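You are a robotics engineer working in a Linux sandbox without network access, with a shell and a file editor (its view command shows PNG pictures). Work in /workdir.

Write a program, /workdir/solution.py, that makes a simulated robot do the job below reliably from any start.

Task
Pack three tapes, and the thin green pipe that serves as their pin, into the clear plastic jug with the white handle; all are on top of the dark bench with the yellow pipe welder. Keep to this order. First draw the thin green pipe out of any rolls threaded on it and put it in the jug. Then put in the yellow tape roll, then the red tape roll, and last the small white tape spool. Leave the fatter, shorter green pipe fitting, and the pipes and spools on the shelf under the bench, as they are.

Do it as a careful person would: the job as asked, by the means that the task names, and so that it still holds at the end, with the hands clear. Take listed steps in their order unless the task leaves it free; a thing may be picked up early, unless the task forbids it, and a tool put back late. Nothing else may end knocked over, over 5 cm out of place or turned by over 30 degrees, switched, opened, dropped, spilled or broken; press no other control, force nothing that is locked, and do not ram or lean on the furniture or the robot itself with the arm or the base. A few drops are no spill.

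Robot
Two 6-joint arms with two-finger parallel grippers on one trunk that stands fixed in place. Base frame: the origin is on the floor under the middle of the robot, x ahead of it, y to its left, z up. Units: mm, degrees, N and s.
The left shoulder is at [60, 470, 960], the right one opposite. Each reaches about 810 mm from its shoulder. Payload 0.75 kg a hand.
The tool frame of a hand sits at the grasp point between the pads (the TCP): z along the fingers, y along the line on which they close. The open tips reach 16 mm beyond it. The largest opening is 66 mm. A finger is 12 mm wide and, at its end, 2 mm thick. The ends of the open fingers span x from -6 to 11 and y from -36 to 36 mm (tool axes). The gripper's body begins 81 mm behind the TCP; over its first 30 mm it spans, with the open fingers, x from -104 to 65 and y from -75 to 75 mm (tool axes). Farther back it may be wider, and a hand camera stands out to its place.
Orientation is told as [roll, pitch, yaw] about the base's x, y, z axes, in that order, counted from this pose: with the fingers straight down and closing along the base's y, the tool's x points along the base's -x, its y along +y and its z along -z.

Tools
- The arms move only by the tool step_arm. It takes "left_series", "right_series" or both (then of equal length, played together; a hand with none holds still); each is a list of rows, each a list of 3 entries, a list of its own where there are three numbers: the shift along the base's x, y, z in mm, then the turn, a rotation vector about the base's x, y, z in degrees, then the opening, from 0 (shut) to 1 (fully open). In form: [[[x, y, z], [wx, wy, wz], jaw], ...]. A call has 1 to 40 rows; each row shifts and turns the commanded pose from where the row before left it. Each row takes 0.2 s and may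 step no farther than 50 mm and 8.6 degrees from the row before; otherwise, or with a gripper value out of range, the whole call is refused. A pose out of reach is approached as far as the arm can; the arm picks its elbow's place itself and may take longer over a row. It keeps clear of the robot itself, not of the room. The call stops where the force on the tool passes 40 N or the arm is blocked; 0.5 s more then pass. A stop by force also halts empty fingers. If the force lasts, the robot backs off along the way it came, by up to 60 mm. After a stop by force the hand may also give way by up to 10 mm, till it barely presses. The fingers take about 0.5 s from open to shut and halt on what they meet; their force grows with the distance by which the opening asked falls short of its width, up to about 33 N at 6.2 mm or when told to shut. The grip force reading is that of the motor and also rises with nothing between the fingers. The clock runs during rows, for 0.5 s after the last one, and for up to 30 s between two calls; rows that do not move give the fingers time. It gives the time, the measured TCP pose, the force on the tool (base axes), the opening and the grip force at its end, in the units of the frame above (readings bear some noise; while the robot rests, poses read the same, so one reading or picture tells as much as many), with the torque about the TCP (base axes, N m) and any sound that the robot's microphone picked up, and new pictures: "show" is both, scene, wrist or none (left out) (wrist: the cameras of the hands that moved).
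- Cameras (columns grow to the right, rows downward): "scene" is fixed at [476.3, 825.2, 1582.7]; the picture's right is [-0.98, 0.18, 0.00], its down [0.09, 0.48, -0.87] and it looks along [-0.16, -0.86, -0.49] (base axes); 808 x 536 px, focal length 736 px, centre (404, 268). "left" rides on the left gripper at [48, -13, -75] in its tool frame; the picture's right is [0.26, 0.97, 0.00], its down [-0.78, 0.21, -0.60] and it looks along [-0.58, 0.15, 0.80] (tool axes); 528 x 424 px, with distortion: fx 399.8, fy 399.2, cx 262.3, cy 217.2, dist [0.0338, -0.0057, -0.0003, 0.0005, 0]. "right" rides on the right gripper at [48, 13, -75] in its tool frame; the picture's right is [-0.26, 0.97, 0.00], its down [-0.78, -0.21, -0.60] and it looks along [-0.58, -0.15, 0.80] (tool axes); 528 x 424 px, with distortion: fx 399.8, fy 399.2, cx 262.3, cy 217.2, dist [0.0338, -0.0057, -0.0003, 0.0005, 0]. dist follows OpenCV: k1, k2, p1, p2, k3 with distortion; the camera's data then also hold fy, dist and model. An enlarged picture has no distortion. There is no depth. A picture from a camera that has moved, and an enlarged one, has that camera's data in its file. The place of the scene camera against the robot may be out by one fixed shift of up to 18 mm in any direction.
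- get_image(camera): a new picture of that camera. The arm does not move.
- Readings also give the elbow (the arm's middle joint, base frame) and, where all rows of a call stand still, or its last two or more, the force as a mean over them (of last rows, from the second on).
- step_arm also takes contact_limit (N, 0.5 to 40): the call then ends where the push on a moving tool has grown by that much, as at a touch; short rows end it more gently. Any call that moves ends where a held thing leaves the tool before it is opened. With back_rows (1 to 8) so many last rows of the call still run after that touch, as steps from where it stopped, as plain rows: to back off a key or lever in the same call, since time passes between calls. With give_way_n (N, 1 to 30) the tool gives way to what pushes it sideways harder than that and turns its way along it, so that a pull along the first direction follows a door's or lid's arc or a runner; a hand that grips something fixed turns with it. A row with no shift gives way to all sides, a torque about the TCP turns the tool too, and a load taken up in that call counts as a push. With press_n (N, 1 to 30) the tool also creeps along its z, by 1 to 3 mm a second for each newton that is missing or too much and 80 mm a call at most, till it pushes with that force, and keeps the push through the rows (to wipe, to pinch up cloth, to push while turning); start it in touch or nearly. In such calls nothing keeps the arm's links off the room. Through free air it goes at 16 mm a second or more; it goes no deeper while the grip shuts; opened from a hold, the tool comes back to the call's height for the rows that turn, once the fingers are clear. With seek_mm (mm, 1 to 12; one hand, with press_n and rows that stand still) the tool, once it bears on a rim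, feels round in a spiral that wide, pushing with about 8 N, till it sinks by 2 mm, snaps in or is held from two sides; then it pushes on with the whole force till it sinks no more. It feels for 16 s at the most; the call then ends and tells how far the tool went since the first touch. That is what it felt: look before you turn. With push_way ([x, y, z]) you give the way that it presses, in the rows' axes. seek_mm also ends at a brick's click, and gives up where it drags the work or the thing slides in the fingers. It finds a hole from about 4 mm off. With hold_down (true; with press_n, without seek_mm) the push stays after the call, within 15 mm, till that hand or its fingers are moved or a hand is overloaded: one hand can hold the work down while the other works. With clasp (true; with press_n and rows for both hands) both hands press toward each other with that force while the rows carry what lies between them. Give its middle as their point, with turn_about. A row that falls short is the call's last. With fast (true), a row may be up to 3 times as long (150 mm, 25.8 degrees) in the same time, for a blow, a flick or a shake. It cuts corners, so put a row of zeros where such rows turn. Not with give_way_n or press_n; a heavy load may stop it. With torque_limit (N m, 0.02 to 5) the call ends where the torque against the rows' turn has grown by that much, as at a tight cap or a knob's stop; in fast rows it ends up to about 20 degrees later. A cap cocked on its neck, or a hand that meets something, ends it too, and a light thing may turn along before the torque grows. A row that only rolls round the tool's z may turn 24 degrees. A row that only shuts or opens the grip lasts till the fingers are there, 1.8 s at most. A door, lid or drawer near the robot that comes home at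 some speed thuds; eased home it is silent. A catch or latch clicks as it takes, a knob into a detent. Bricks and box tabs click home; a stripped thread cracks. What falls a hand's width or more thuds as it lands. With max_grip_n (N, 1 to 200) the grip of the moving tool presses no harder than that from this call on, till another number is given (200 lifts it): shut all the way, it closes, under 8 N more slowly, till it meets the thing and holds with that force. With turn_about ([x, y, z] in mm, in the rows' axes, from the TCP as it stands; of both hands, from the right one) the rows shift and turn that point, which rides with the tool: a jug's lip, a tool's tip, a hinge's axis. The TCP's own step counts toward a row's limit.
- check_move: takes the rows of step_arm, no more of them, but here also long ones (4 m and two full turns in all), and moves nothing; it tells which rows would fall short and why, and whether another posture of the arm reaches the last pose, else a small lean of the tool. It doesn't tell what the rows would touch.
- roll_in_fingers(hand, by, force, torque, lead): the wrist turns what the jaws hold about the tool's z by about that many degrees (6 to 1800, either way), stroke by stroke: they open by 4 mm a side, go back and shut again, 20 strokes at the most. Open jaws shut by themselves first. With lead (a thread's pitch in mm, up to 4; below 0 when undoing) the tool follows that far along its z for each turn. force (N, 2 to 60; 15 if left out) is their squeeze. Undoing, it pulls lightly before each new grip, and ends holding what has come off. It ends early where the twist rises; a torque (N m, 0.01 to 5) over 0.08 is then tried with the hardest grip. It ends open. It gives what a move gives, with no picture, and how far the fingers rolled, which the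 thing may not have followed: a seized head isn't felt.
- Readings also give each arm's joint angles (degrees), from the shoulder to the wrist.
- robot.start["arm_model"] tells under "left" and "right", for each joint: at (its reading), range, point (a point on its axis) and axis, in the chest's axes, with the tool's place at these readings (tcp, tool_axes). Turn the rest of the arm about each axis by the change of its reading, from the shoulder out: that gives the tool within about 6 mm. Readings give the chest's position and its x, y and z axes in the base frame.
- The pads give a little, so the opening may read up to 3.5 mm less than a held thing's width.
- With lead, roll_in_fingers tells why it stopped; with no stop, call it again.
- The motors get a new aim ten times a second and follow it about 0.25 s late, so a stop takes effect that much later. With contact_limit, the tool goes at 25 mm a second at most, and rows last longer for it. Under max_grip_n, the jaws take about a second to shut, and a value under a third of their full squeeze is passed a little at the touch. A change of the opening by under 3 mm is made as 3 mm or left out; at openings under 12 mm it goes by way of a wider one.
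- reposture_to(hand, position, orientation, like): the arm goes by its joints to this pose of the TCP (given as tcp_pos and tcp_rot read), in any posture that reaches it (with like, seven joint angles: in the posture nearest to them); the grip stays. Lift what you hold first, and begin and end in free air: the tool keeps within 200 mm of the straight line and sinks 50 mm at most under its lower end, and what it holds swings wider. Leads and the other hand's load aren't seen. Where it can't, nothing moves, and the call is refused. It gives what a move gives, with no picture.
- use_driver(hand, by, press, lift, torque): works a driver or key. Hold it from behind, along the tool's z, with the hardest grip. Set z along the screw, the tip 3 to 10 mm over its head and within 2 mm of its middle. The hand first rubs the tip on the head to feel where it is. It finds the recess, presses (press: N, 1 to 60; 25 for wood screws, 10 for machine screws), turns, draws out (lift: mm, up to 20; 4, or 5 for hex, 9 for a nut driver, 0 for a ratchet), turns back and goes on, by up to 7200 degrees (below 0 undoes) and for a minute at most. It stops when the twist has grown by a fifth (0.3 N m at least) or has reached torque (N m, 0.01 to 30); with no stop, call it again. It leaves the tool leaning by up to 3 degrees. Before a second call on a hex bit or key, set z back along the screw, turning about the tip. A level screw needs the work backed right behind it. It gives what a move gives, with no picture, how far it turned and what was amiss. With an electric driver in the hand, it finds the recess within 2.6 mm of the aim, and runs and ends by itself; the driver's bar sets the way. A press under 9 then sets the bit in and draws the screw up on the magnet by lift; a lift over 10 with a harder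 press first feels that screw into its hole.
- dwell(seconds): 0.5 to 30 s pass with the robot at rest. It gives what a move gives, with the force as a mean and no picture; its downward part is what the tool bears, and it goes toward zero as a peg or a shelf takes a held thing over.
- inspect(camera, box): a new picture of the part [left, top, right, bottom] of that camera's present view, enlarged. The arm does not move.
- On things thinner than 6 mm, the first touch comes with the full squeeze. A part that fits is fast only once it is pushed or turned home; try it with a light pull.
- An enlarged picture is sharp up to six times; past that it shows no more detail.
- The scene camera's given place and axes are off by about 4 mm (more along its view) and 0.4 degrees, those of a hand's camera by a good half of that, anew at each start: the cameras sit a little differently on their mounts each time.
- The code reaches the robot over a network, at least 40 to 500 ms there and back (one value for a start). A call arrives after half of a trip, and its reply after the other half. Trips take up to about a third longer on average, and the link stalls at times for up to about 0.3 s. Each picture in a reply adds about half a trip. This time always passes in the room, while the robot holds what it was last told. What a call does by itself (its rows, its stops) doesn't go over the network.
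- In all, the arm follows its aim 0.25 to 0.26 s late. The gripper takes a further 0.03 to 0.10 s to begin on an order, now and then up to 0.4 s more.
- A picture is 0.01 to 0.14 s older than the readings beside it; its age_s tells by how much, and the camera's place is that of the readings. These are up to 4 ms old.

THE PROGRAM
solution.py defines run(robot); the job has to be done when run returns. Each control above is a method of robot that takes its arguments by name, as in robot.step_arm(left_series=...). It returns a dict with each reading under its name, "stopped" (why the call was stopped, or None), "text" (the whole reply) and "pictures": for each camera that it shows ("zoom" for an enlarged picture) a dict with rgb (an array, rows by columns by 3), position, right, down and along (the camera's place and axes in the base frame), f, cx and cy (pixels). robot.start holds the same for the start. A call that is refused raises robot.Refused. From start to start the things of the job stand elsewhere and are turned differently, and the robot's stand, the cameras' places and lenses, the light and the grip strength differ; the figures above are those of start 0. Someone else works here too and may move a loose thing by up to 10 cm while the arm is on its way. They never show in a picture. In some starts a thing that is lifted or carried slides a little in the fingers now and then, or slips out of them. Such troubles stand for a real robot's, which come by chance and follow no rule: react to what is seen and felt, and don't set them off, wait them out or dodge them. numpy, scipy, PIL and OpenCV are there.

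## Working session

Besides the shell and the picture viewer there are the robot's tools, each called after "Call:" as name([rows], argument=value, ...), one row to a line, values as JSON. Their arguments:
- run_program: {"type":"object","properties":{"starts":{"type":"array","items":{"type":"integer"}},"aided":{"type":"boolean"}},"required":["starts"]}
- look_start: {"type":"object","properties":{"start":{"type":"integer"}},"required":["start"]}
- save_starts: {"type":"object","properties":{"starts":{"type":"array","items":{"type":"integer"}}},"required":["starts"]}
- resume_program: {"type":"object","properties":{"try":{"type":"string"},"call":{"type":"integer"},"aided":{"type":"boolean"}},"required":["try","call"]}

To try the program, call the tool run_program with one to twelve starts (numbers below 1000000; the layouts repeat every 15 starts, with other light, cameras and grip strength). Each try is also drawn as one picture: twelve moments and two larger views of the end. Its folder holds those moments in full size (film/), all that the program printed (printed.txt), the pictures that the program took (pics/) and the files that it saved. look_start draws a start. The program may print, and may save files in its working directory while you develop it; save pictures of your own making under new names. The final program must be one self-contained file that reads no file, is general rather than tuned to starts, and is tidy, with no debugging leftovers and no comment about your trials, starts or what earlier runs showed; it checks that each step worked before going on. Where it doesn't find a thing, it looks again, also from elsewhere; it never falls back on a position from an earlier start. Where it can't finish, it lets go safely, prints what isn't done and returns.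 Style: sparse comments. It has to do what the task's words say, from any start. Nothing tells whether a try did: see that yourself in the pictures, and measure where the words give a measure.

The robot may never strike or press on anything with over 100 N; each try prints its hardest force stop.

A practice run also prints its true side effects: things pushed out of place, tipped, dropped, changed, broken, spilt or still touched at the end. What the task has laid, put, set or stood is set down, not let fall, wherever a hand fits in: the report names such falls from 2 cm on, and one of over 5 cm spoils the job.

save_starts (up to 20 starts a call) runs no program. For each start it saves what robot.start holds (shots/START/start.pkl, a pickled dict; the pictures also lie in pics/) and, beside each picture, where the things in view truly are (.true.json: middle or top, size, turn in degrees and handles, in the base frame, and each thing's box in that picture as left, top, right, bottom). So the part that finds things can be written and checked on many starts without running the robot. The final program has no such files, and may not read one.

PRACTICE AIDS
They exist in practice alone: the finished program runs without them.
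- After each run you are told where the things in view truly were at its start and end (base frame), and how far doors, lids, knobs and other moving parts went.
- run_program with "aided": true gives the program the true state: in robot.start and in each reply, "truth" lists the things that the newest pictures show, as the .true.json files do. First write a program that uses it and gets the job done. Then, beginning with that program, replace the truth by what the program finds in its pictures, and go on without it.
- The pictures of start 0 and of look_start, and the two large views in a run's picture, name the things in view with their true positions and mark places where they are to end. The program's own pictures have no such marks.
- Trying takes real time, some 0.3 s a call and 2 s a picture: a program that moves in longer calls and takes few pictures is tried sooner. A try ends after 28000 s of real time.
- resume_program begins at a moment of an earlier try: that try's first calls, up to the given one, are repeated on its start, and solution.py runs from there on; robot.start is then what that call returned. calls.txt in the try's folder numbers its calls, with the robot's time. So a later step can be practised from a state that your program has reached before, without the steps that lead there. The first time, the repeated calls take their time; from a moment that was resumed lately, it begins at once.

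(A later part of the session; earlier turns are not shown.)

```bash
cd /workdir && cat src/c_view.py stub/d_world.py src/z_dev.py
```

```text
class View:
    """One picture with its colour maps."""

    def __init__(self, picture):
        rgb = picture["rgb"].astype(np.float32)
        self.f, self.centre = picture["f"], np.array([picture["cx"], picture["cy"]], float)
        if picture.get("dist") is not None:
            K = np.array([[self.f, 0, picture["cx"]], [0, picture["fy"], picture["cy"]], [0, 0, 1]])
            square = K.copy()
            square[1, 1] = self.f
            maps = cv2.initUndistortRectifyMap(K, np.array(picture["dist"]), None, square, rgb.shape[1::-1], cv2.CV_32FC1)
            rgb = cv2.remap(rgb, *maps, cv2.INTER_LINEAR, borderMode=cv2.BORDER_REPLICATE)
        self.eye = np.array(picture["position"], float)
        self.axes = Rotation.from_matrix(np.transpose([picture[k] for k in ("right", "down", "along")])).as_matrix()
        self.told = self.eye, self.axes
        self.rgb = cv2.GaussianBlur(rgb, (0, 0), 0.8)
        hue, sat, val = cv2.split(cv2.cvtColor(self.rgb / 255, cv2.COLOR_RGB2HSV))
        vivid = ramp(val, 0.05, 0.12)
        self.colour = {
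            "yellow": ramp(hue, 31, 41) * ramp(hue, 85, 70) * ramp(sat, 0.33, 0.52) * vivid,
            "red": ramp(abs((hue + 178) % 360 - 180), 18, 10) * ramp(sat, 0.42, 0.62) * vivid,
            "green": ramp(hue, 85, 108) * ramp(hue, 180, 163) * ramp(sat, 0.19, 0.35) * vivid,
            "white": np.log(self.rgb.min(2) + 12) / 0.5}
        self.pale = ramp(sat, 0.42, 0.3)
        self.light = np.log(self.rgb.mean(2) + 25)
        self.open = np.zeros(hue.shape, np.float32)
        self.open[2:-2, 2:-2] = 1

    def correct(self, pivot, shift, turn):
        self.eye, self.axes = pivot + shift + turn @ (self.told[0] - pivot), turn @ self.told[1]

    def project(self, points):
        q = (points - self.eye) @ self.axes
        return self.centre + self.f * q[..., :2] / np.maximum(q[..., 2:], 1)

    def ray(self, uv):
        q = (np.asarray(uv, float) - self.centre) / self.f
        return np.concatenate([q, np.ones_like(q[..., :1])], -1) @ self.axes.T

    def pixel(self, point):
        return max((point - self.eye) @ self.axes[:, 2], 20) / self.f

    def cover(self, points):
        points = points[(points - self.eye) @ self.axes[:, 2] > 8]
        if len(points) > 2:
            cv2.fillConvexPoly(self.open, cv2.convexHull(np.clip(self.project(points), -9000, 9000).astype(np.int32)), 0)

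    def sample(self, image, points):
        uv = self.project(points).astype(np.float32)
        flat = np.resize(uv, (-(-uv.size // 2048), 1024, 2))
        values = cv2.remap(image, flat, None, cv2.INTER_LINEAR)
        return values.reshape(-1, *image.shape[2:])[:uv.size // 2].reshape(uv.shape[:-1] + image.shape[2:])

    def colour_step(self, colour, inner, outer):
        step = self.sample(self.colour[colour], inner) - self.sample(self.colour[colour], outer)
        return np.clip(step, 0, 1) * (self.sample(self.pale, inner) if colour == "white" else 1)

    def outline(self, shape, p, R, step):
        q, n, span, clear = shape.outline(np.einsum("nji,nj->ni", R, self.eye - p), step)
        back = R.transpose(0, 2, 1)
        return p[:, None] + q @ back, n @ back, span, clear

    def exposed(self, shape, p, R, others, step):
        """The outline at one pose, and which of its points no other thing hides."""
        q, n, span, clear = self.outline(shape, p[None], R[None], step)
        keep = span[0] > 0
        q, n, span, clear = q[0, keep], n[0, keep], span[0, keep], clear[keep]
        bare = np.ones(len(q), bool)
        sight = q[:, None] + unit(self.eye - q)[:, None] * np.arange(3, 130, 3.0)[:, None]
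        for other, centre, axes in others:
            bare &= other.distance((sight - centre) @ axes).min(1) > -0.7
        return q, n, span, clear, bare

    def score(self, colour, q, n, span, gap):
        seen = span * self.sample(self.open, q + gap * n) * self.sample(self.open, q - gap * n)
        hits = seen * self.colour_step(colour, q - gap * n, q + gap * n)
        return hits.sum(-1) / (0.6 * seen.sum(-1) + 0.4 * span.sum(-1) + 1e-6)

    def scores(self, shape, p, R, gap):
        """How well each of many rough poses matches the picture."""
        scores = []
        for k in range(0, len(p), 2000):
            q, n, span, clear = self.outline(shape, p[k:k + 2000], R[k:k + 2000], 12)
            scores.append(self.score(shape.colour, q[:, ~clear], n[:, ~clear], span[:, ~clear], gap))
        return np.concatenate(scores)

    def blobs(self, colour, size):
        """How much each spot of about this size in pixels stands out in a colour."""
        image, shrink = self.colour[colour], max(1.0, size / 4)
        small = cv2.resize(image, None, fx=1 / shrink, fy=1 / shrink, interpolation=cv2.INTER_AREA)
        near, wide = (cv2.GaussianBlur(small, (0, 0), k * size / shrink) for k in (0.7, 2.2))
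        return cv2.resize(near - wide, image.shape[::-1])

    def nearby(self, shape, p, R, others, spread):
        """The best match among shifts across the line of sight."""
        q, n, span, clear, bare = self.exposed(shape, p, R, others, 6)
        keep, stride = bare & ~clear, max(1.5, spread / 5)
        if not keep.any():
            return p
        steps = np.arange(-np.ceil(3 * spread / stride), np.ceil(3 * spread / stride) + 1) * stride
        shifts = np.stack(grid(steps, steps, [0]), -1) @ frame_along(p - self.eye).T
        score = self.score(shape.colour, q[keep] + shifts[:, None], n[keep], span[keep], max(stride, 1.5 * self.pixel(p)))
        return p + shifts[(score - 0.012 * (length(shifts) / spread) ** 2).argmax()]

    def edges(self, shape, p, R, reach, others):
        """Edge strength along the normals of a shape's outline."""
        pixel = self.pixel(p)
        q, n, span, clear, bare = self.exposed(shape, p, R, others, max(2.5, 2 * pixel))
        stride = max(0.35 * pixel, reach / 40)
        t = np.arange(-np.ceil(reach / stride), np.ceil(reach / stride) + 1) * stride
        at = q[:, None] + t[:, None] * n[:, None]
        near, far = max(0.8 * pixel, stride) * n[:, None], max(2 * pixel, 0.9) * n[:, None]
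        slope = np.linalg.norm(self.sample(self.rgb, at + near) - self.sample(self.rgb, at - near), axis=-1)
        strength = self.colour_step(shape.colour, at - far, at + far) * ramp(slope, 2, 10)
        if clear.any():
            faint = abs(self.sample(self.light, at + near) - self.sample(self.light, at - near))
            slope[clear] = faint[clear]
            strength[clear] = 0.6 * ramp(faint[clear], 0.008, 0.05)
        peak = np.zeros(slope.shape, bool)
        peak[:, 1:-1] = (slope[:, 1:-1] > slope[:, :-2]) & (slope[:, 1:-1] >= slope[:, 2:])
        free = self.sample(self.open, at + far) * self.sample(self.open, at - far)
        return q, n, t, strength * peak * free, span * bare * free[:, len(t) // 2], span, clear

    def fit(self, shape, p, R, others=(), sway=4.0, reach=6.0):
        """Refines a pose on the picture's edges; sway is the doubt about its tilt in degrees."""
        start, R0, pixel = p, R, self.pixel(p)
        doubt = np.diag(1 / np.square([40, 40, 40, sway, sway, 30]))
        for width in np.geomspace(max(reach, 4 * pixel), max(1.5, 2.5 * pixel), 4):
            q, n, t, strength, seen, span, clear = self.edges(shape, p, R, width, others)
            J = np.hstack([n, np.radians(np.cross(q - p, n))])
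            own = np.kron(np.eye(2), R)
            prior, pull = own @ doubt @ own.T, np.r_[start - p, turn_of(R0 @ R.T)]
            change = np.zeros(6)
            for sigma in np.geomspace(width / 1.5, width / 4, 6):
                like = strength ** 2 * np.exp(-0.5 * ((t - (J @ change)[:, None]) / sigma) ** 2)
                mass = like.sum(1)
                weight = seen / 10 * mass / (mass + 0.15) / (0.25 + 0.25 * pixel ** 2)
                information = J.T @ (weight[:, None] * J)
                change = np.linalg.solve(information + prior, J.T @ (weight * (like @ t) / (mass + 1e-9)) + prior @ pull)
            p, R = p + change[:3], rotation(change[3:]) @ R
        hit = (strength * (abs(t - (J @ change)[:, None]) < max(0.8, 1.2 * pixel))).max(1, initial=0)
        match = [(hit * seen)[part].sum() / (seen[part].sum() + 1e-6) for part in (~clear, clear)]
        shown = [seen[part].sum() / (span[part].sum() + 1e-6) for part in (~clear, clear)]
        return Sighting(p, R, information, match, shown)


class Sighting:
    """A fitted pose. Match and shown are shares of the coloured outline, and of the clear one."""

    def __init__(self, p, R, information, match, shown):
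        self.p, self.R, self.information, self.shown = p, R, information, max(shown)
        self.match = match[0]
        if shown[1] > 0:
            self.match = (shown[0] * match[0] + shown[1] * min(1.5 * match[1], 0.75)) / (shown[0] + shown[1])
        self.evidence = (self.match - 0.3) * (np.mean(shown) if shown[1] > 0 else shown[0])
class World:
    def __init__(self, robot):
        self.robot, self.reply = robot, robot.start
        self.pose = {k: (np.zeros(3), np.eye(3)) for k in ("left", "right", "scene")}
        self.arms = {side: Arm(self, side) for side in ("left", "right")}
        self.bench = 860
        self.take_truth(SHAPES)
        self.pose.setdefault("white", (self.pose["pipe"][0] - [0, 0, 47], np.eye(3)))
        self.P = self.pose['pipe'][0]
        self.edge = self.pose["pipe"][0][0] - 90

    def call(self, tool, **options):
        reply = getattr(self.robot, tool)(**options)
        self.reply = {**self.reply, **reply}
        return reply

    def take_truth(self, names):
        T = truth(self.reply)
        for n in names:
            if n in T: self.pose[n] = T[n]
        return [n for n in names if n in T]

    def look(self, camera, names):
        self.call("get_image", camera=camera)
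        return self.take_truth(names)

    def held(self):
        return [n for a in self.arms.values() for n in a.load]

    def obstacles(self, arm):
        yield "bench", lambda q: q[..., 2] - self.bench
        for name, shape in SHAPES.items():
            if name in self.pose and name not in self.held():
                yield name, lambda q, shape=shape, at=self.pose[name]: shape.distance((q - at[0]) @ at[1])
        other = self.other(arm)
        yield "arm", lambda q: other.whole_distance(q) - 8
        yield 'fitting', lambda q: cylinder_distance(q - self.P - [50, -160, -10], 22, -22, 90)
        yield 'welder', lambda q: length(np.maximum(abs(q - self.P - [170, 90, -9]) - [60, 150, 46], 0))

    def other(self, arm):
        return self.arms["left" if arm.side == "right" else "right"]

    def spots(self):
        return np.stack(grid(self.edge + np.arange(50, 95, 20.0), self.P[1] + np.arange(-60, 390, 20.0), [0]), -1)


def truth(rep):
    o = {}
    for t in rep.get("truth", []):
        c = np.array(t["centre"], float)
        if t["name"] == "plastic jug": o["jug"] = (c - 22 * level(t["yaw"]), rotation([0, 0, t["yaw"]]))
        R = rotation([0, 0, t.get("yaw", 0)]) @ rotation([0, t.get("tilt", 0) if t.get("tilt", 0) > 10 else 0, 0])
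        if t["name"] == "short water pipe": o["pipe"] = (c, R)
        if t["name"] == "insulating tape": o["red" if "yellow" in o else "yellow"] = (c + [0, 0, .4], R)
        if t["name"] == "thread tape": o["white"] = (c, R)
    if "red" not in o: o.pop("yellow", None)
    return ocat: src/z_dev.py: No such file or directory
```

```bash
cd /workdir && cat src/e_arm.py
```

```text
def crowding(gap):
    return np.where(gap > 4, over(gap, 28, -10), np.inf)


class Arm:
    """Geometry and motion of one arm. Poses are true ones, as far as the pictures have told them."""

    UPPER, FORE, HAND, REACH = 305.9, 300.0, 199.7, 592.0
    # The lead in degrees that a command needs before each joint moves, and its stiffness in N mm a degree.
    STICTION, STIFFNESS = np.array([0.15, 1.0, 0.6, 0, 0, 0]), 5000.0

    def __init__(self, world, side):
        sign = 1 if side == "left" else -1
        self.world, self.side, self.shoulder = world, side, np.array([60.0, 470 * sign, 960])
        self.boxes = np.sort(HAND * [1, -sign, 1], axis=1)
        self.body = np.vstack([box_points(box, step) for box, step in zip(self.boxes, (15, 15, 24, 28, 36))])
        self.jaw, self.load, self.slack = self.read("gripper_width"), {}, np.zeros(6)

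    def read(self, key):
        return np.array(self.world.reply[f"{self.side}_{key}"], float)

    def reading(self):
        return self.read("tcp_pos"), Rotation.from_euler("xyz", self.read("tcp_rot"), degrees=True).as_matrix() @ FINGERS_DOWN

    def corrected(self, p, R):
        shift, turn = self.world.pose[self.side]
        return p + shift, turn @ R

    def pose(self):
        return self.corrected(*self.reading())

    def angles(self, p, R):
        """Waist, shoulder, elbow, forearm roll, wrist bend and hand roll for poses."""
        shift, turn = self.world.pose[self.side]
        R = turn.T @ R
        wrist = p - shift - self.HAND * R[..., 2] - self.shoulder
        elbow = np.arccos(np.clip((dot(wrist, wrist) - self.UPPER ** 2 - self.FORE ** 2) / (2 * self.UPPER * self.FORE), -1, 1))
        lean = angle_between(wrist, UP) - np.degrees(np.arctan2(np.sin(elbow), self.UPPER / self.FORE + np.cos(elbow)))
        waist, elbow = heading_of(wrist), np.degrees(elbow)
        M = np.swapaxes(euler(waist, lean + elbow, 0), -1, -2) @ R
        return np.stack([waist, lean, elbow, heading_of(M[..., 2]), angle_between(M[..., 2], UP), heading_of(M[..., 2, :] * [-1, 1, 1])], -1)

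    def chain(self, q):
        """The elbow, the wrist, and the pose that would be read at joint angles."""
        waist, lean, bend, *hand = np.moveaxis(q, -1, 0)
        elbow = self.shoulder + self.UPPER * euler(waist, lean, 0)[..., 2]
        fore = euler(waist, lean + bend, 0)
        wrist, R = elbow + self.FORE * fore[..., 2], fore @ euler(*hand)
        return elbow, wrist, wrist + self.HAND * R[..., 2], R

    def points(self, opening):
        """The load and the fingertips, then the rest of the hand, in tool axes."""
        fingers = [np.vstack([finger_points(opening, sign, heights, 3) for sign in (-1, 1)])
                   for heights in ([16, 6, -6, -20], [-33, -45, -55, -68])]
        load = [placed(SHAPES[name].points, *pose) for name, pose in self.load.items()]
        return np.vstack(load + fingers[:1]), np.vstack([fingers[1], self.body])

    def distance(self, points, p, R, opening):
        """From points to this hand at a pose."""
        q = (points - p) @ R
        gaps = [length(q - np.clip(q, *box)) for box in self.boxes]
        q[..., 1] = abs(q[..., 1]) - opening / 2
        return np.min(gaps + [length(q - np.clip(q, *box)) for box in FINGER_BOXES], 0)

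    def whole_distance(self, points):
        pose = self.pose()
        elbow, wrist = self.chain(self.angles(*pose))[:2]
        along = np.clip((points - wrist) @ (elbow - wrist) / self.FORE ** 2, 0, 1)
        return np.minimum(self.distance(points, *pose, self.jaw), length(points - wrist - along[..., None] * (elbow - wrist)) - 40)

    def strain(self, p, R):
        """Grows toward the ends of the joints and toward a straight elbow or wrist."""
        q = self.angles(p, R)
        lean, elbow, roll, bend, twist = q[:, 1], q[:, 2], abs(q[:, 3]), q[:, 4], abs(q[:, 5])
        cost = over(elbow, 52, -20) + over(lean, 66, 8) + over(bend, 28, -10) + over(bend, 105, 10) + (roll ** 2 + twist ** 2) / 100 ** 2
        able = (elbow > 25) & (elbow < 140) & (lean < 75) & (bend > 13) & (bend < 121) & (roll < 155) & (twist < 155)
        return np.where(able, cost, np.inf)

    def clearance(self, p, R, opening, brush=(), ignore=()):
        """The least gap at each pose. Fingertips and load may brush what is named in brush."""
        tips, rest = self.points(opening)
        elbow, wrist = self.chain(self.angles(p, R))[:2]
        forearm = wrist[:, None] + np.linspace(0, 1, 9)[:, None] * (elbow - wrist)[:, None]
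        points = np.concatenate([placed(np.vstack([tips, rest]), p, R), forearm], 1)
        thickness = np.r_[np.zeros(len(tips) + len(rest)), np.full(9, 32)]
        gap = np.full(len(p), 60.0)
        for name, distance in self.world.obstacles(self):
            if name not in ignore:
                first = len(tips) if name in brush else 0
                gap = np.minimum(gap, (distance(points[:, first:]) - thickness[first:]).min(1))
        return gap

    def rate(self, p, R, opening, brush=(), ignore=()):
        """The cost of each pose; infinite where it is out of reach or too close to something."""
        cost = self.strain(p, R)
        able = np.flatnonzero(np.isfinite(cost))
        for k in range(0, len(able), 200):
            part = able[k:k + 200]
            cost[part] += crowding(self.clearance(p[part], R[part], opening, brush, ignore))
        return cost

    def within_reach(self, p, R):
        """Leans the hand outward where the wrist would be too far from the shoulder."""
        span, way = length(p - self.shoulder), unit(p - self.shoulder)
        cosine = (span ** 2 + self.HAND ** 2 - self.REACH ** 2) / (2 * span * self.HAND)
        excess = np.maximum(angle_between(R[..., 2], way) - np.degrees(np.arccos(np.clip(cosine, -1, 1))), 0)
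        return rotation(excess[..., None] * unit(np.cross(R[..., 2], way))) @ R

    def line(self, start, end, stride):
        """Joint angles along a straight line of the TCP."""
        (p0, R0), (p1, R1) = start, end
        turn = turn_of(R1 @ R0.T)
        s = np.linspace(0, 1, int(max(length(p1 - p0) / stride, length(turn) / 5)) + 2)[1:, None]
        p = p0 + s * (p1 - p0)
        return self.angles(p, self.within_reach(p, rotation(s * turn) @ R0))

    def sweep(self, a, b, brush):
        """An even move of the joints, with its gaps and a cost that grows with length and closeness."""
        steps = np.hypot(length(np.diff(self.chain(np.linspace(a, b, 9))[2], axis=0)).sum() / 22, abs(b - a).max() / 9)
        q = np.linspace(a, b, int(steps) + 2)[1:]
        gap = self.clearance(*self.corrected(*self.chain(q)[2:]), self.jaw, brush)
        return q, gap, steps * (1 + over(gap, 50, -7).mean())

    def route(self, p, R, brush=()):
        """The best of the ways that leave the start, cross and come in to the goal."""
        ends, sides = (self.pose(), (p, R)), []
        least_gap = min(10, *(self.clearance(at[None], axes[None], self.jaw, brush)[0] for at, axes in ends)) - 3
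        for order, (at, axes) in zip((1, -1), ends):
            up, back = grid([0, 40, 90, 150, 210], [0, 60, 130])
            stops = at + up[:, None] * UP + back[:, None] * unit((axes[:, 0] - axes[:, 2]) * [1, 1, 0])
            leaning = self.within_reach(stops, np.tile(axes, (len(stops), 1, 1)))
            able = (self.strain(stops, leaning) < 9) & (stops[:, 2] < self.world.bench + 360)
            able[0] = True
            q = self.angles(stops[able], leaning[able])
            sides.append([(stop, self.sweep(*[q[0], stop][::order], brush)) for stop in q])
        best, least = None, np.inf
        for (a, first), (b, last) in sorted(itertools.product(*sides), key=lambda pair: pair[0][1][2] + pair[1][1][2]):
            if first[2] + last[2] + abs(b - a).max() / 9 < least:
                legs = [first, self.sweep(a, b, brush), last]
                cost = sum(leg[2] for leg in legs)
                if cost < least and min(leg[1].min() for leg in legs) > least_gap:
                    best, least = [leg for leg in legs if leg[2] > 0.1], cost
        if best is None:
            raise Setback(f"the {self.side} hand has no free way")
        return [np.concatenate([leg[k] for leg in best]) for k in (0, 1)] if best else ([], [])

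    def rows(self, q):
        """Rows from the present joint angles through others, with a lead where a joint turns round."""
        q = np.vstack([self.angles(*self.pose()), q])
        slack, anchor = [self.slack], q[0]
        for now in q[1:]:
            moved = abs(now - anchor) > 0.15
            slack.append(np.where(moved, np.sign(now - anchor) * self.STICTION, slack[-1]))
            anchor = np.where(moved, now, anchor)
        self.slack = slack[-1]
        p, R = self.chain(q + slack)[2:]
        return [row for step in zip(np.diff(p, axis=0), turn_of(R[1:] @ R[:-1].transpose(0, 2, 1))) for row in self.split(*step)]

    def split(self, shift=(0, 0, 0), turn=(0, 0, 0), count=1):
        count = max(count, int(max(length(shift) / 45, length(turn) / 8)) + 1)
        return [[[float(v) / count for v in shift], [float(v) / count for v in turn], float(np.clip(self.jaw / 66, 0, 1))]] * count

    def bear(self, force, anchor):
        """Adds a force on what the hand touches and takes back its drift from an anchor. Returns the shift and turn commanded."""
        now, axes = self.pose()
        p, R = self.chain(self.angles(now, axes) + np.eye(7, 6, -1) / 10)[2:]
        levers, hinges = 10 * (p[1:] - p[0]), 10 * turn_of(R[1:] @ R[0].T)
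        torque = np.degrees(levers @ force)
        slack = np.where(abs(torque) > 100 * length(force), np.sign(torque) * self.STICTION, self.slack)
        lead, self.slack = torque / self.STIFFNESS + slack - self.slack, slack
        step = np.array([lead @ levers + 0.6 * (anchor[0] - now) * [1, 1, 0], lead @ hinges + 0.4 * turn_of(anchor[1] @ axes.T)])
        self.send(self.split(*step, 2))
        return step

    def send(self, rows):
        for k in range(0, len(rows), 40):
            stopped = self.world.call("step_arm", **{self.side + "_series": rows[k:k + 40]})["stopped"]
            if stopped:
                self.slack = np.zeros(6)
            if self.load and self.read("gripper_width") < 5:
                raise Setback(f"the {self.side} hand lost what it held")
            if stopped:
                raise Setback(f"the {self.side} arm was stopped: {stopped}")

    def glide(self, p, R, stride=10):
        self.send(self.rows(self.line(self.pose(), (p, R), stride)))

    def settle(self, p, R, tolerance=2.5, tries=4):
        """The joints are soft and stick, so what is left over is commanded again."""
        for _ in range(tries):
            now, axes = self.pose()
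            if length(p - now) < tolerance and length(turn_of(R @ axes.T)) < 3:
                break
            self.glide(p, R)

    def travel(self, p, R, brush=()):
        """Goes in long calls through free air, and in short ones that correct each other close to things."""
        way, gap = self.route(p, R, brush)
        done, last = 0, self.angles(*self.pose())
        while done < len(way):
            count = 1
            while done + count < len(way) and count < (gap[done:done + count + 1].min() / 17) ** 2.5:
                count += 1
            part = way[done:done + count]
            self.send(self.rows(part + np.linspace(1, 0, count + 1)[1:, None] * (self.angles(*self.pose()) - last)))
            done, last = done + count, part[-1]
        self.settle(p, R, 6, 2)

    def rise(self, height):
        p, R = self.pose()
        self.glide(p + height * UP, R)

    def grip(self, opening):
        self.jaw = opening
        self.send(self.split(count=2))
```

```bash
cd /workdir && cat src/f_plan.py src/g_job.py
```

```text
class Poses:
    """Hand poses to choose from, with the opening they need and a cost for their own kind."""

    def __init__(self, p, R, opening, cost):
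        self.p, self.R, self.opening, self.cost = p, R, opening, cost

    def rated(self, arm, brush, ignore=()):
        return self.cost + arm.rate(self.p, self.R, self.opening, brush, ignore)

    def rated_at(self, shifts, arm):
        """The costs if the thing stood elsewhere and the other arm were out of the way."""
        p, R = (shifts[:, None] + self.p).reshape(-1, 3), np.tile(self.R, (len(shifts), 1, 1))
        return self.cost + arm.rate(p, R, self.opening, ("bench",), ORDER + ("arm",)).reshape(len(shifts), -1)


def upward(R):
    """Axes for a ring whose z points up rather than down and whose x runs downhill."""
    z = R[:, 2] * (1 if R[2, 2] >= 0 else -1)
    x = unit(np.cross(np.cross(UP, z), z)) if z[2] < 0.9999 else np.array([1.0, 0, 0])
    return np.stack([x, np.cross(z, x), z], -1)


def grasps(world, name):
    """The pipe is taken across near an end, a roll by its wall, the spool across, and either by its faces when on edge."""
    shape, (centre, axes) = SHAPES[name], world.pose[name]
    axes = upward(axes)
    middle, headings = (shape.radius + shape.hole) / 2, np.arange(0, 360, 15)
    if name == "pipe":
        lying = axes[2, 2] < 0.8
        heading, tilt, end, spin = grid(headings, [25, 35, 45, 60, 75, 90] if lying else [15, 25, 35, 45, 55, 65],
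                                        [-1, 1] if lying else [1], [0, 180] if lying else [0])
        R = hand_axes(heading, np.where(end > 0, tilt, 180 - tilt), spin)
        at, opening, cost = end[:, None] * (shape.height / 2 - 13) * UP, 38, ((tilt - 42) / 24) ** 2
    elif axes[2, 2] < 0.6:
        heading, spin = grid(headings, [-90, 90])
        R = hand_axes(heading, 90, spin)
        at, opening, cost = -(middle - 4) * level(heading), shape.height + 26, 0 * heading
    elif shape.radius > 29:
        heading, tilt, side = grid(headings, [0, 10, 20, 30, 40], [-1, 1])
        R = hand_axes(heading, tilt)
        at, opening, cost = side[:, None] * middle * R[:, :, 1] + (shape.height / 2 - 6.5) * UP, 38, over(tilt, 15, 14)
    else:
        heading, tilt = grid(headings, [0, 10, 20, 30, 40, 50])
        R = hand_axes(heading, tilt)
        at, opening, cost = np.zeros((len(R), 3)) + UP, 66, over(tilt, 15, 20)
    p, R = centre + (at - R @ [3.3, 0, 9]) @ axes.T, axes @ R
    tips = np.vstack([finger_points(opening, sign, [16]) for sign in (-1, 1)])
    low = np.maximum(world.bench + 2 - placed(tips, p, R)[..., 2].min(1), 0)
    cost = cost + over(low, 1, 2) + over(angle_between(R[:, :, 2], -UP), 50, 12)
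    return Poses(p + low[:, None] * UP, R, opening, np.where(low < 7, cost, np.inf))


def forks(world, name):
    """The open fingertips lie on a roll, one on either side of the pipe."""
    heading, tilt = grid(np.arange(0, 360, 7.5), [58, 66, 74])
    R = hand_axes(heading, tilt)
    top = world.pose[name][0] + SHAPES[name].height / 2 * UP
    top[:2] = (2 * top[:2] + world.pose["pipe"][0][:2]) / 3
    return Poses(top - R @ [9, 0, 13], R, 46, over(tilt, 66, -14))


def teamwork(puller, holder, roll, shifts):
    """The cost of each fork pose together with each grasp of the pipe, for each shift of the stack."""
    world = puller.world
    fork, pull = forks(world, roll), grasps(world, "pipe")
    holding = fork.rated_at(shifts, holder)
    pulling = pull.rated_at(shifts, puller) + pull.rated_at(shifts + 50 * UP, puller) / 2
    pulling += over(length(world.pose["pipe"][0] + shifts - puller.shoulder), 600, 80)[:, None]
    able = np.flatnonzero(np.isfinite(pulling).any(0))
    tips, rest = puller.points(pull.opening)
    points, grace = placed(np.vstack([tips, rest]), pull.p[able], pull.R[able]), np.r_[[14] * len(tips), [-4] * len(rest)]
    together = np.full((len(fork.p), len(pull.p)), np.inf)
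    for k in np.flatnonzero(np.isfinite(holding).any(0) & (len(able) > 0)):
        gaps = [holder.distance(points + lift * UP, fork.p[k], fork.R[k], fork.opening) + grace for lift in (0, 45, 90)]
        together[k, able] = crowding(np.min(gaps, (0, 2)))
    return holding[:, :, None] + pulling[:, None] + together


def hand_hold(p, R, pose):
    return R.T @ (pose[0] - p), R.T @ pose[1]


def release(arm, name, hold, opening):
    """The pose that lets a held thing farthest down into the jug, and its cost. The pipe goes in aslant, so that
    it does not stay standing and catch a roll."""
    jug, shape = SHAPES["jug"], SHAPES[name]
    foot = arm.world.pose["jug"][0] - jug.height / 2 * UP
    heading, tilt, spin = grid(heading_of(foot - arm.shoulder) + np.arange(-40, 41, 20), np.arange(0, 81, 5),
                               np.arange(-75, 76, 25) if name == "pipe" else [0])
    R = hand_axes(heading, tilt, spin)
    R = R[np.isfinite(arm.strain(np.tile(foot + 120 * UP - 25 * unit(foot - arm.shoulder), (len(R), 1)), R))]
    offsets = np.stack(grid(*[np.arange(-24, 25, 6.0)] * 2, [0]), -1)
    offsets = offsets[length(offsets) < 25]
    hand = np.vstack([finger_points(opening, sign, np.arange(16, -74, -8.0), 3) for sign in (-1, 1)] + [arm.body[arm.body[:, 2] > -135]])
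    best = np.inf, None, None
    for axes in R:
        thing, parts = placed(shape.points, *hold) @ axes.T, hand @ axes.T
        p = offsets - axes @ hold[0] * [1, 1, 0]
        needs = [jug.lowest(length((p[:, None] + q)[..., :2]), margin) - q[:, 2] for q, margin in ((thing, 7), (parts, 9))]
        p[:, 2] = np.hstack(needs).max(1)
        inside = length((p[:, None] + thing)[..., :2]).max(1) < jug.radius - jug.wall - 9
        cost = (p[:, 2] + thing[:, 2].min() - jug.floor) / 25 + arm.strain(foot + p, np.tile(axes, (len(p), 1, 1)))
        if name == "pipe":
            axis = upward(axes @ hold[1])[:, 2]
            base, way = (offsets - shape.height / 2 * axis)[:, :2], unit(axis[:2])
            run = np.sqrt(np.maximum((base @ way) ** 2 + jug.foot ** 2 - dot(base, base), 0)) - base @ way
            cost += over(run, 82, -8) + over(angle_between(axis, UP), 30, -5)
        cost = np.where(inside, cost + over(length(offsets), 0, 40), np.inf)
        if cost.min() < best[0]:
            best = cost.min(), foot + p[cost.argmin()], axes
    return best


def lookouts(arm, target, turn=0, distance=330):
    """Poses from which the hand's camera sees a point between its open fingers."""
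    swing, slope, away = grid(np.arange(-75, 76, 15), [15, 25, 35, 45, 55], distance + np.array([-50, 0, 60]))
    heading = heading_of(target - arm.shoulder) + swing
    R = hand_axes(heading, slope - 29)
    ray = np.sin(np.radians(slope))[:, None] * level(heading) - np.cos(np.radians(slope))[:, None] * UP
    p = target - away[:, None] * ray - R @ [48, 0, -75]
    cost = ((swing - turn) / 25) ** 2 + ((slope - 42) / 15) ** 2 + ((away - distance) / 60) ** 2
    return Poses(p, R, 66, cost + over(p[:, 2], arm.world.bench + 280, 20) + over(p[:, 2], arm.world.bench + 200, -25))
class Job:
    def __init__(self, robot):
        self.world = World(robot)
        self.arms = list(self.world.arms.values())

    def at(self, name):
        return self.world.pose[name][0]

    def threaded(self):
        """The rolls on the pipe, from the top one down."""
        p, R = self.world.pose["pipe"]
        offsets = {name: (self.at(name) - p) @ R for name in ORDER[1:] if name in self.world.pose}
        names = [name for name, q in offsets.items() if length(q[:2]) < 18 and abs(q[2]) < 60]
        return sorted(names, key=lambda name: -self.at(name)[2])

    def best(self, arm, poses, brush=()):
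        cost = poses.rated(arm, brush)
        if not np.isfinite(cost.min()):
            raise Setback(f"the {arm.side} hand finds no pose that is free and within reach")
        return poses.p[cost.argmin()], poses.R[cost.argmin()]

    def watch(self, arm, target, turn=0, distance=330):
        arm.jaw = 66
        arm.travel(*self.best(arm, lookouts(arm, target, turn, distance)))

    def approach(self, arm, name, choices):
        """Brings the hand to one of the poses at a thing, in a straight line and by the hand's own camera."""
        brush = ("bench",) + ORDER
        for _ in range(4):
            poses, planned = choices(), self.at(name)
            p, R = self.best(arm, poses, brush)
            arm.jaw = poses.opening
            backs = unit(np.array([[0.3], [0.8], [2], [9]]) * UP - R[:, 2])
            views = Poses(p + 52 * backs, np.tile(R, (4, 1, 1)), arm.jaw, np.arange(4.0) / 2)
            back = (self.best(arm, views, brush)[0] - p) / 52
            arm.travel(p + 52 * back, R)
            if name in self.world.look(arm.side, list(SHAPES)) and length(self.at(name) - planned) < 12:
                break
        else:
            raise Setback(f"the {name} one is not where it was seen")
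        offset = p - planned
        arm.settle(self.at(name) + offset + 24 * back, R, 2.5, 3)
        self.world.look(arm.side, [name])
        p = self.at(name) + offset
        arm.glide(p + 11 * back, R, 6)
        arm.settle(p, R, 2.5, 2)
        return p, R

    def pick(self, arm, name, choices):
        self.approach(arm, name, choices)
        arm.grip(0)
        if arm.read("gripper_width") < 8:
            raise Setback(f"the fingers missed the {name} one")
        arm.load = {name: hand_hold(*arm.pose(), self.world.pose[name])}

    def let_go(self, arm, opening):
        p, R = arm.pose()
        for name, (offset, axes) in arm.load.items():
            self.world.pose[name] = p + R @ offset, R @ axes
        arm.load = {}
        arm.grip(opening)

    def arrangement(self):
        """Chooses the pulling arm, and where the stack is to stand so that both hands can work on it."""
        world, here, top = self.world, self.at("pipe"), self.threaded()[0]
        costs = [teamwork(arm, world.other(arm), top, np.zeros((1, 3))).min() for arm in self.arms]
        if min(costs) < 5.5:
            return self.arms[np.argmin(costs)], np.zeros(3)
        shifts = np.vstack([np.zeros(3), (world.spots() - here) * [1, 1, 0]])
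        way = here + np.linspace(0, 1, 12)[:, None, None] * shifts
        jug = world.pose["jug"]
        gaps = SHAPES["jug"].distance((way - jug[0]) @ jug[1])
        effort = 2.0 * shifts.any(1) + length(shifts) / 200 + 3 * (gaps.min(0) < min(45, gaps[0, 0] - 1)) + over(gaps[-1], 80, -20)
        costs = np.array([effort + teamwork(arm, world.other(arm), top, shifts).min((1, 2)) for arm in self.arms])
        if not np.isfinite(costs.min()):
            raise Setback("there is no place where both hands reach the pipe")
        arm, shift = np.unravel_index(costs.argmin(), costs.shape)
        return self.arms[arm], shifts[shift]

    def move_stack(self, goal):
        """Carries the pipe with its rolls to another place on the bench."""
        world, rolls = self.world, self.threaded()

        def choices(arm):
            poses = grasps(world, "pipe")
            there, tilts = poses.rated_at((goal - self.at("pipe"))[None], arm)[0], poses.R[:, 2] @ world.pose["pipe"][1][:, 2]
            tilts = (poses.R[:, :, 2] @ world.pose["pipe"][1][:, 2]).round(2)
            poses.cost = poses.cost + np.where(tilts[:, None] == tilts, there, np.inf).min(1)
            return poses

        arm = min(self.arms, key=lambda arm: choices(arm).rated_at(np.zeros((1, 3)), arm).min())
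        self.pick(arm, "pipe", lambda: choices(arm))
        p, R = arm.pose()
        arm.load.update({name: hand_hold(p, R, world.pose[name]) for name in rolls})
        turns = rotation(np.arange(-90, 91, 10)[:, None] * UP)
        ends = Poses(goal + turns @ (p - self.at("pipe")), turns @ R, 20, np.linspace(-1, 1, len(turns)) ** 2)
        arm.settle(p + 18 * UP, R, 4, 3)
        p, R = self.best(arm, ends, ("bench",))
        arm.travel(p + 20 * UP, R, ("bench",))
        arm.glide(p + 7 * UP, R, 5)
        arm.settle(p - 2 * UP, R, 2.5, 3)
        self.let_go(arm, 40)
        arm.settle(p + 45 * UP, arm.within_reach(p + 45 * UP, R), 8, 2)
        world.look(arm.side, list(SHAPES))
        return arm

    def draw_pipe(self, puller, holder):
        """One hand holds the rolls down, always harder than the other pulls, so that they stay flat on the bench."""
        world, top = self.world, self.threaded()[0]

        def choices():
            poses = forks(world, top)
            poses.cost = teamwork(puller, holder, top, np.zeros((1, 3)))[0].min(1)
            return poses

        self.approach(holder, top, choices)
        rest = holder.pose()
        preload = holder.bear(-9 * UP, rest) + holder.bear(-7 * UP, rest)
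        self.pick(puller, "pipe", lambda: grasps(world, "pipe"))
        start = puller.pose()
        for pull in range(4, 37, 4):
            if pull > 8 and length(holder.read("wrist_force")) < 31:
                preload += holder.bear(-4 * UP, rest)
            puller.bear(4 * UP, start)
            world.look("scene", [])
            if puller.pose()[0][2] > start[0][2] + 21:
                break
        for lift in (45, 80):
            if puller.pose()[0][2] < start[0][2] + lift - 8:
                puller.glide(start[0] + lift * UP, start[1], 8)
        world.look(holder.side, ORDER)
        holder.send(holder.split(*-preload, 3) + holder.rows(holder.line(holder.pose(), (rest[0] + 25 * UP, rest[1]), 12)))
        holder.settle(rest[0] + 25 * UP - 30 * rest[1][:, 2], rest[1], 8, 2)
        world.look(holder.side, ORDER)
        self.watch(holder, self.at("jug"), distance=400)

    def put_in_jug(self, arm, name):
        opening = min(float(arm.read("gripper_width")) + 10, 66)
        for _ in range(4):
            planned = self.at("jug")
            cost, p, R = release(arm, name, arm.load[name], opening)
            if p is None:
                raise Setback(f"the {arm.side} hand cannot reach the jug")
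            tips = arm.points(opening)[0]
            lowest = tips[(tips @ R[2]).argmin()]
            lift = max(self.world.bench + SHAPES["jug"].height + 25 - (p + R @ lowest)[2], 0) * UP
            axes = arm.within_reach(p + lift, R)
            above = p + lift + (R - axes) @ lowest
            arm.travel(above, axes)
            self.world.look(arm.side, ["jug"])
            self.world.look(self.world.other(arm).side, ["jug"])
            if length(self.at("jug") - planned) < 12:
                break
        moved = self.at("jug") - planned
        p, above = p + moved, above + moved
        arm.settle(above, axes, 3, 2)
        count = int(length(p - above) / 38) + 1
        for s in np.arange(1, count + 1) / count:
            arm.glide(above + s * (p - above), rotation(s * turn_of(R @ axes.T)) @ axes, 13)
        arm.settle(p, R, 4, 1)
        self.world.look("scene", [])
        self.let_go(arm, opening)
        arm.send(arm.split(count=2))
        arm.glide(p + 35 * UP, R)
        arm.settle(p + 60 * UP, arm.within_reach(p + 60 * UP, R), 10, 1)
        self.world.look(arm.side, list(SHAPES))

    def packer(self, name):
        hold = np.array([0, 23.5, 12]), np.eye(3)
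        return min(self.arms, key=lambda arm: grasps(self.world, name).rated_at(np.zeros((1, 3)), arm).min() + 2 * release(arm, "yellow", hold, 24)[0])

    def run(self):
        world = self.world
        for arm in self.arms:
            self.watch(arm, self.at("jug" if arm.side == "left" else "pipe"))
            world.look(arm.side, list(SHAPES))
        for name in ORDER:
            for attempt in range(2):
                try:
                    if name == "pipe" and self.threaded():
                        arm, shift = self.arrangement()
                        if shift.any():
                            self.watch(self.move_stack(self.at("pipe") + shift), self.at("pipe"))
                        self.draw_pipe(arm, world.other(arm))
                    else:
                        arm = self.packer(name)
                        if length(world.other(arm).pose()[0] - self.at("jug")) < 200:
                            self.watch(world.other(arm), self.at("jug"), distance=400)
                        self.pick(arm, name, lambda: grasps(world, name))
                        arm.rise(30)
                    self.put_in_jug(arm, name)
                    break
                except Setback:
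                    world.look("scene", list(SHAPES))
                    for arm in self.arms:
                        arm.load = {}
                        arm.grip(44)
                        arm.rise(50)
                    for arm in self.arms:
                        self.watch(arm, self.at(name))
                        world.look(arm.side, list(SHAPES))
        self.watch(arm, self.at("jug"))
        world.look(arm.side, list(SHAPES))


def run(robot):
    Job(robot).run()
```

```bash
cd /workdir && ls; ls runs; cat z_dev.py rec.py tmp/err.py; cat ev.py an.py crop.py
```

```text
an.py
an2.py
an3.py
build.sh
col.py
crop.py
dat.py
dev.py
ev.py
exp1.py
exp2.py
exp3.py
exp4.py
exp5.py
lib0.py
mont.py
old
ov.py
ov2.py
pics
rec.py
runs
shots
solution.py
src
start0
stub
t1.py
t2.py
t3.py
tmp
topv.py
tp.py
z_dev.py
002_start7
003_start4
004_start19
004_start6
004_start8
005_start8
006_start20
006_start21
006_start22
006_start23
006_start24
006_start25
006_start26
006_start27
007_start5
008_start12
008_start8
009_start12
009_start8
010_start13
010_start21
010_start4
010_start5
010_start7
010_start8
011_start21
011_start4
011_start5
011_start8


import pickle as _pk, time as _tm, traceback as _tb
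_LOG = open("log.txt", "w")
_CALLS = []
np.set_printoptions(precision=1, suppress=True, linewidth=200)
def log(*a):
    print(*a, file=_LOG, flush=True)
def _short(rep):
    out = []
    for t in rep.get("truth", []):
        k = {"short water pipe": "P", "plastic jug": "J", "insulating tape": "T", "thread tape": "W"}.get(t["name"])
        if k: out.append("%s%d,%d,%d/%d" % (k, *t["centre"], t.get("tilt", 0)))
    return " ".join(out)
_call = World.call
def _logged_call(self, tool, **o):
    rep = _call(self, tool, **o)
    keep = {k: v for k, v in rep.items() if k != "pictures"}
    keep["pictures"] = {c: {k: v for k, v in p.items() if k != "rgb"} for c, p in rep.get("pictures", {}).items()}
    _CALLS.append((tool, o, keep, dict(self.pose), {s: dict(a.load) for s, a in self.arms.items()}))
    n = len(_CALLS)
    if tool == "step_arm":
        for s in ("left", "right"):
            if s + "_series" in o:
                rows = o[s + "_series"]
                log("   ", n, s[0], rep["time_s"], len(rows), np.sum([r[0] for r in rows], 0), "->", np.array(rep[s + "_tcp_pos"]), np.array(rep[s + "_tcp_rot"]), "F", np.array(rep[s + "_wrist_force"]).round(), "w", rep[s + "_gripper_width"], rep["stopped"] or "", *[l[:200] for l in rep["text"].split("\n") if "out of reach" in l])
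    else:
        log("   ", n, tool, o, _short(rep))
    return rep
World.call = _logged_call
def _fmt(x):
    if isinstance(x, Arm): return x.side
    if isinstance(x, np.ndarray) and x.shape == (3, 3): return "R(%d,%d)" % (heading_of(x[:, 2] - 0.05 * x[:, 0]), angle_between(x[:, 2], -UP))
    if isinstance(x, (tuple, list)): return "(" + " ".join(_fmt(y) for y in x) + ")"
    if callable(x): return x.__name__
    return str(x)
def _wrap(cls, name, result=False):
    f = getattr(cls, name, None)
    if f is None: return
    def g(self, *a, **k):
        log(name, *([self.side] if cls is Arm else []), *[_fmt(x) for x in a], *[f"{x}={_fmt(y)}" for x, y in k.items()])
        try:
            r = f(self, *a, **k)
        except Setback as e:
            log("SETBACK in", name, e); raise
        if result: log(" =>", name, _fmt(r))
        return r
    setattr(cls, name, g)
for _n in ("watch", "pick", "move_stack", "draw_pipe", "put_in_jug", "let_go", "find", "pack", "recover", "set_down", "survey", "finish"): _wrap(Job, _n)
for _n in ("approach", "arrangement", "packer", "in_jug"): _wrap(Job, _n, True)
for _n in ("travel", "settle"): _wrap(Arm, _n)
_run = run
def run(robot):
    t0 = _tm.process_time()
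    s = robot.start
    _CALLS.append(None); _CALLS.pop()
    try:
        _run(robot)
    except Exception:
        log(_tb.format_exc()); print(_tb.format_exc()[-300:])
    finally:
        keep = {k: v for k, v in s.items() if k != "pictures"}
        keep["pictures"] = {c: {k: v for k, v in p.items() if k != "rgb"} for c, p in s.get("pictures", {}).items()}
        _pk.dump([("start", {}, keep, {}, {})] + _CALLS, open("calls.pkl", "wb"))
        log("cpu", round(_tm.process_time() - t0), "calls", len(_CALLS))
import glob,pickle,json,sys,time,os,cv2,numpy as np
def pictures(run):
    """(call number, camera, picture with rgb, merged reply, loads) for every picture of a run"""
    C=pickle.load(open(f'{run}/calls.pkl','rb')); files=sorted(glob.glob(f'{run}/pics/*.png')); m={}; out=[]
    first={os.path.basename(f)[4:-4]:f for f in files if os.path.basename(f).startswith('000')}
    rest=[f for f in files if not os.path.basename(f).startswith('000')]
    for k,c in enumerate(C):
        m={**m,**c[2]}
        for cam,pic in c[2].get('pictures',{}).items():
            if k and not rest: break
            f=first[cam] if k==0 else rest.pop(0)
            assert f.endswith(cam+'.png'),(f,cam,k)
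            out.append((k,c[1].get('camera',cam),{**pic,'rgb':cv2.imread(f)[...,::-1].copy()},m,c[4],c[3]))
    return out
def truth(rep):
    from scipy.spatial.transform import Rotation as Ro
    o={}
    for t in rep.get('truth',[]):
        c=np.array(t['centre'],float); yaw=t.get('yaw',0); R=Ro.from_euler('z',yaw,degrees=True).as_matrix(); tilt=t.get('tilt',0)
        if t['name']=='plastic jug': o['jug']=(c-22*R[:,0],R,tilt)
        if t['name']=='short water pipe': o['pipe']=(c,R,tilt)
        if t['name']=='insulating tape': o['red' if 'yellow' in o else 'yellow']=(c+[0,0,.4],R,tilt)
        if t['name']=='thread tape': o['white']=(c,R,tilt)
        if t['name']=='pipe socket fitting': o['fitting']=(c,R,tilt)
    if 'red' not in o: o.pop('yellow',None)
    return o
import sys; sys.path.insert(0,'/workdir')
from rec import *
import rec
for _f in sorted(glob.glob('/workdir/src/[a-ce]_*.py')): exec(compile(open(_f).read(), _f, 'exec'))
np.set_printoptions(precision=1,suppress=True,linewidth=200)
class W0:
    def __init__(s,rep):
        s.reply=rep; s.pose={k:(np.zeros(3),np.eye(3)) for k in('left','right')}; s.arms={k:Arm(s,k) for k in('left','right')}
out=[]
for run in sys.argv[1:]:
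  for k,cam,pic,rep,loads,_ in pictures(run):
    if cam=='scene' or (loads and loads[cam]): continue
    T={n:v[:2] for n,v in rec.truth(rep).items() if v[2]<2 and n!='fitting' and abs(v[0][2]-900)<40}
    a=W0(rep).arms[cam]; p,R=a.reading(); v=View(pic)
    for s in(-1,1): v.cover(placed(finger_points(a.jaw,s,FINGER[:5,0]),p,R))
    x=np.zeros(6); P=np.diag([36.]*3+[9.]*3); used=[]
    for n in ('yellow','red','pipe','white','jug'):
        if n not in T: continue
        v.correct(p,x[:3],rotation(x[3:])); c,A=T[n]
        G=np.eye(6); G[:3,3:]=np.radians(np.cross(np.eye(3),c-p)).T
        sp=np.sqrt(np.linalg.eigvalsh((G@P@G.T)[:3,:3]).max())
        others=[(SHAPES[m],*T[m]) for m in T if m not in(n,'jug')]
        s=v.fit(SHAPES[n],v.nearby(SHAPES[n],c,A,others,sp),A,others)
        if s.match<.5 or s.shown<.25: continue
        r=np.r_[s.p-c,turn_of(s.R@A.T)]; L=np.linalg.solve(np.eye(6)+s.information@np.diag([.5]*3+[.3]*3),s.information)
        Wt=np.linalg.solve(L@G@P@G.T+np.eye(6),L)
        if r@Wt@r>25: continue
        K=-P@G.T@Wt; x=x+K@r; P=P+K@G@P; used.append(n[0])
    if used: out.append((run,k,cam,a.angles(p,R),x,P,p,R))
pickle.dump(out,open('tmp/err.pkl','wb'))
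last=None
for run,k,cam,q,x,P,p,R in sorted(out,key=lambda o:(o[0],o[2],o[1])):
    if run in sys.argv[1:3]: print(run[5:],k,cam[0],q.round().astype(int),x,np.sqrt(np.diag(P)).round(1))
import sys,re,glob
# events: changes of the true state along a run, with the step headings
for f in sorted(glob.glob(sys.argv[1]+'/log.txt')):
    print('==',f); last={}; head=''
    for l in open(f):
        l=l.rstrip()
        if not l.startswith(' '):
            if l.startswith(('pick','shift','draw','put','SETBACK','let_go','find','recover','NOT','Traceback')):
                if l.startswith('SETBACK') and head.startswith('SETBACK'): continue
                print(l[:150])
            head=l; continue
        m=re.findall(r'([PJTW])(-?\d+),(-?\d+),(-?\d+)/(\d+)',l)
        if m:
            seen={}
            two=sum(x[0]=='T' for x in m)==2
            for k,*v in m:
                if k=='T':
                    if not two: continue
                    k='R' if 'Y' in seen else 'Y'
                seen[k]=list(map(int,v))
            ch=[f"{k}{v[0]},{v[1]},{v[2]}/{v[3]}" for k,v in seen.items() if k not in last or max(abs(a-b) for a,b in zip(v,last[k]))>int(sys.argv[2] if len(sys.argv)>2 else 4)]
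            for k,v in seen.items():
                if any(c[0]==k for c in ch): last[k]=v
            if ch: print('     ',l.split()[0],' '.join(ch))
import glob,pickle,sys
for _f in sorted(glob.glob('/workdir/src/[a-f]_*.py')):
    if '/d_' not in _f: exec(compile(open(_f).read(), _f, 'exec'))
np.set_printoptions(precision=1, suppress=True, linewidth=200)
class W0:
    def __init__(s,rep):
        s.reply=rep; s.pose={k:(np.zeros(3),np.eye(3)) for k in('left','right')}; s.arms={k:Arm(s,k) for k in('left','right')}
def jac(arm,p,R):
    e,w=arm.joints(p,R); n=unit(np.cross(UP,w-arm.shoulder)); f=unit(w-e); z=R[:,2]
    ax=np.array([UP,n,n,f,unit(np.cross(f,z)),z]); at=np.array([arm.shoulder,arm.shoulder,e,w,w,w])
    return np.vstack([np.radians(np.cross(ax,p-at)).T,ax.T])
def friction_data(path):
    C=pickle.load(open(path,'rb')); w=W0(C[0][2]); out=[]
    cmd={s:a.reading() for s,a in w.arms.items()}
    for k,(tool,o,rep,*_) in enumerate(C[1:],1):
        if tool!='step_arm': continue
        for s,a in w.arms.items():
            if s+'_series' not in o: continue
            q0=a.read('joint angles'); p,R=cmd[s]
            for r in o[s+'_series']: p=p+r[0]; R=rotation(r[1])@R
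            old=w.reply; w.reply=rep; pm,Rm=a.reading(); q1=a.read('joint angles')
            if rep['stopped']: p,R=pm,Rm
            cmd[s]=(p,R); J=jac(a,pm,Rm)
            dq=np.linalg.solve(J,np.r_[p-pm,turn_of(R@Rm.T)])
            tau=np.degrees(J[:3].T)@a.read('wrist_force')/1000+J[3:].T@a.read('moment')
            out.append((k,s,(q1-q0)[[0,1,3,4,5,6]],dq,tau,q1,p-pm)); w.reply=old
        w.reply=rep
    return out
if __name__=='__main__':
    for k,s,mv,dq,tau,q,d in friction_data('runs/009_start12/calls.pkl'):
        if s=='left' and k>62: print(k,'moved',mv,'off',dq.round(1),'tau',tau,d)
    C=pickle.load(open('runs/009_start8/calls.pkl','rb')); w=W0(C[19][2])
    L,Rr=w.arms['left'],w.arms['right']
    a=np.vstack(L.points(44)); b=np.vstack(Rr.points(44)); A=placed(a,*L.pose()); B=placed(b,*Rr.pose())
    d,i=cKDTree(A).query(B)
    for j in d.argsort()[:6]: print(d[j].round(1),'left',a[i[j]],'right',b[j])
def calls(path):
    C=pickle.load(open(path,'rb')); m={}
    out=[]
    for c in C:
        m={**m,**c[2]}; out.append((c[0],c[1],m,*c[3:]))
    return out
import sys,json,numpy as np,cv2
from dat import sheet
run,cam,x,y,z,half=sys.argv[1],sys.argv[2],*map(float,sys.argv[3:7]); ims=[]
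for k in sys.argv[7:]:
    f=f'runs/{run}/pics/{int(k):03d}_{cam}'; im=cv2.imread(f+'.png')[...,::-1]; j=json.load(open(f+'.json'))
    q=np.array([j[a] for a in('right','down','along')])@(np.array([x,y,z])-j['position']); u=j['cx']+j['f']*q[0]/q[2]; v=j['cy']+j['f']*q[1]/q[2]; h=half*j['f']/q[2]; s=160/h
    c=cv2.warpAffine(im,np.array([[s,0,160-s*u],[0,s,160-s*v]]),(320,320),flags=cv2.INTER_CUBIC); c=(255*(c/255)**.6).astype('u1'); cv2.putText(c,k,(3,15),0,.5,(255,0,255)); ims.append(c)
sheet(ims,min(4,len(ims)))
```

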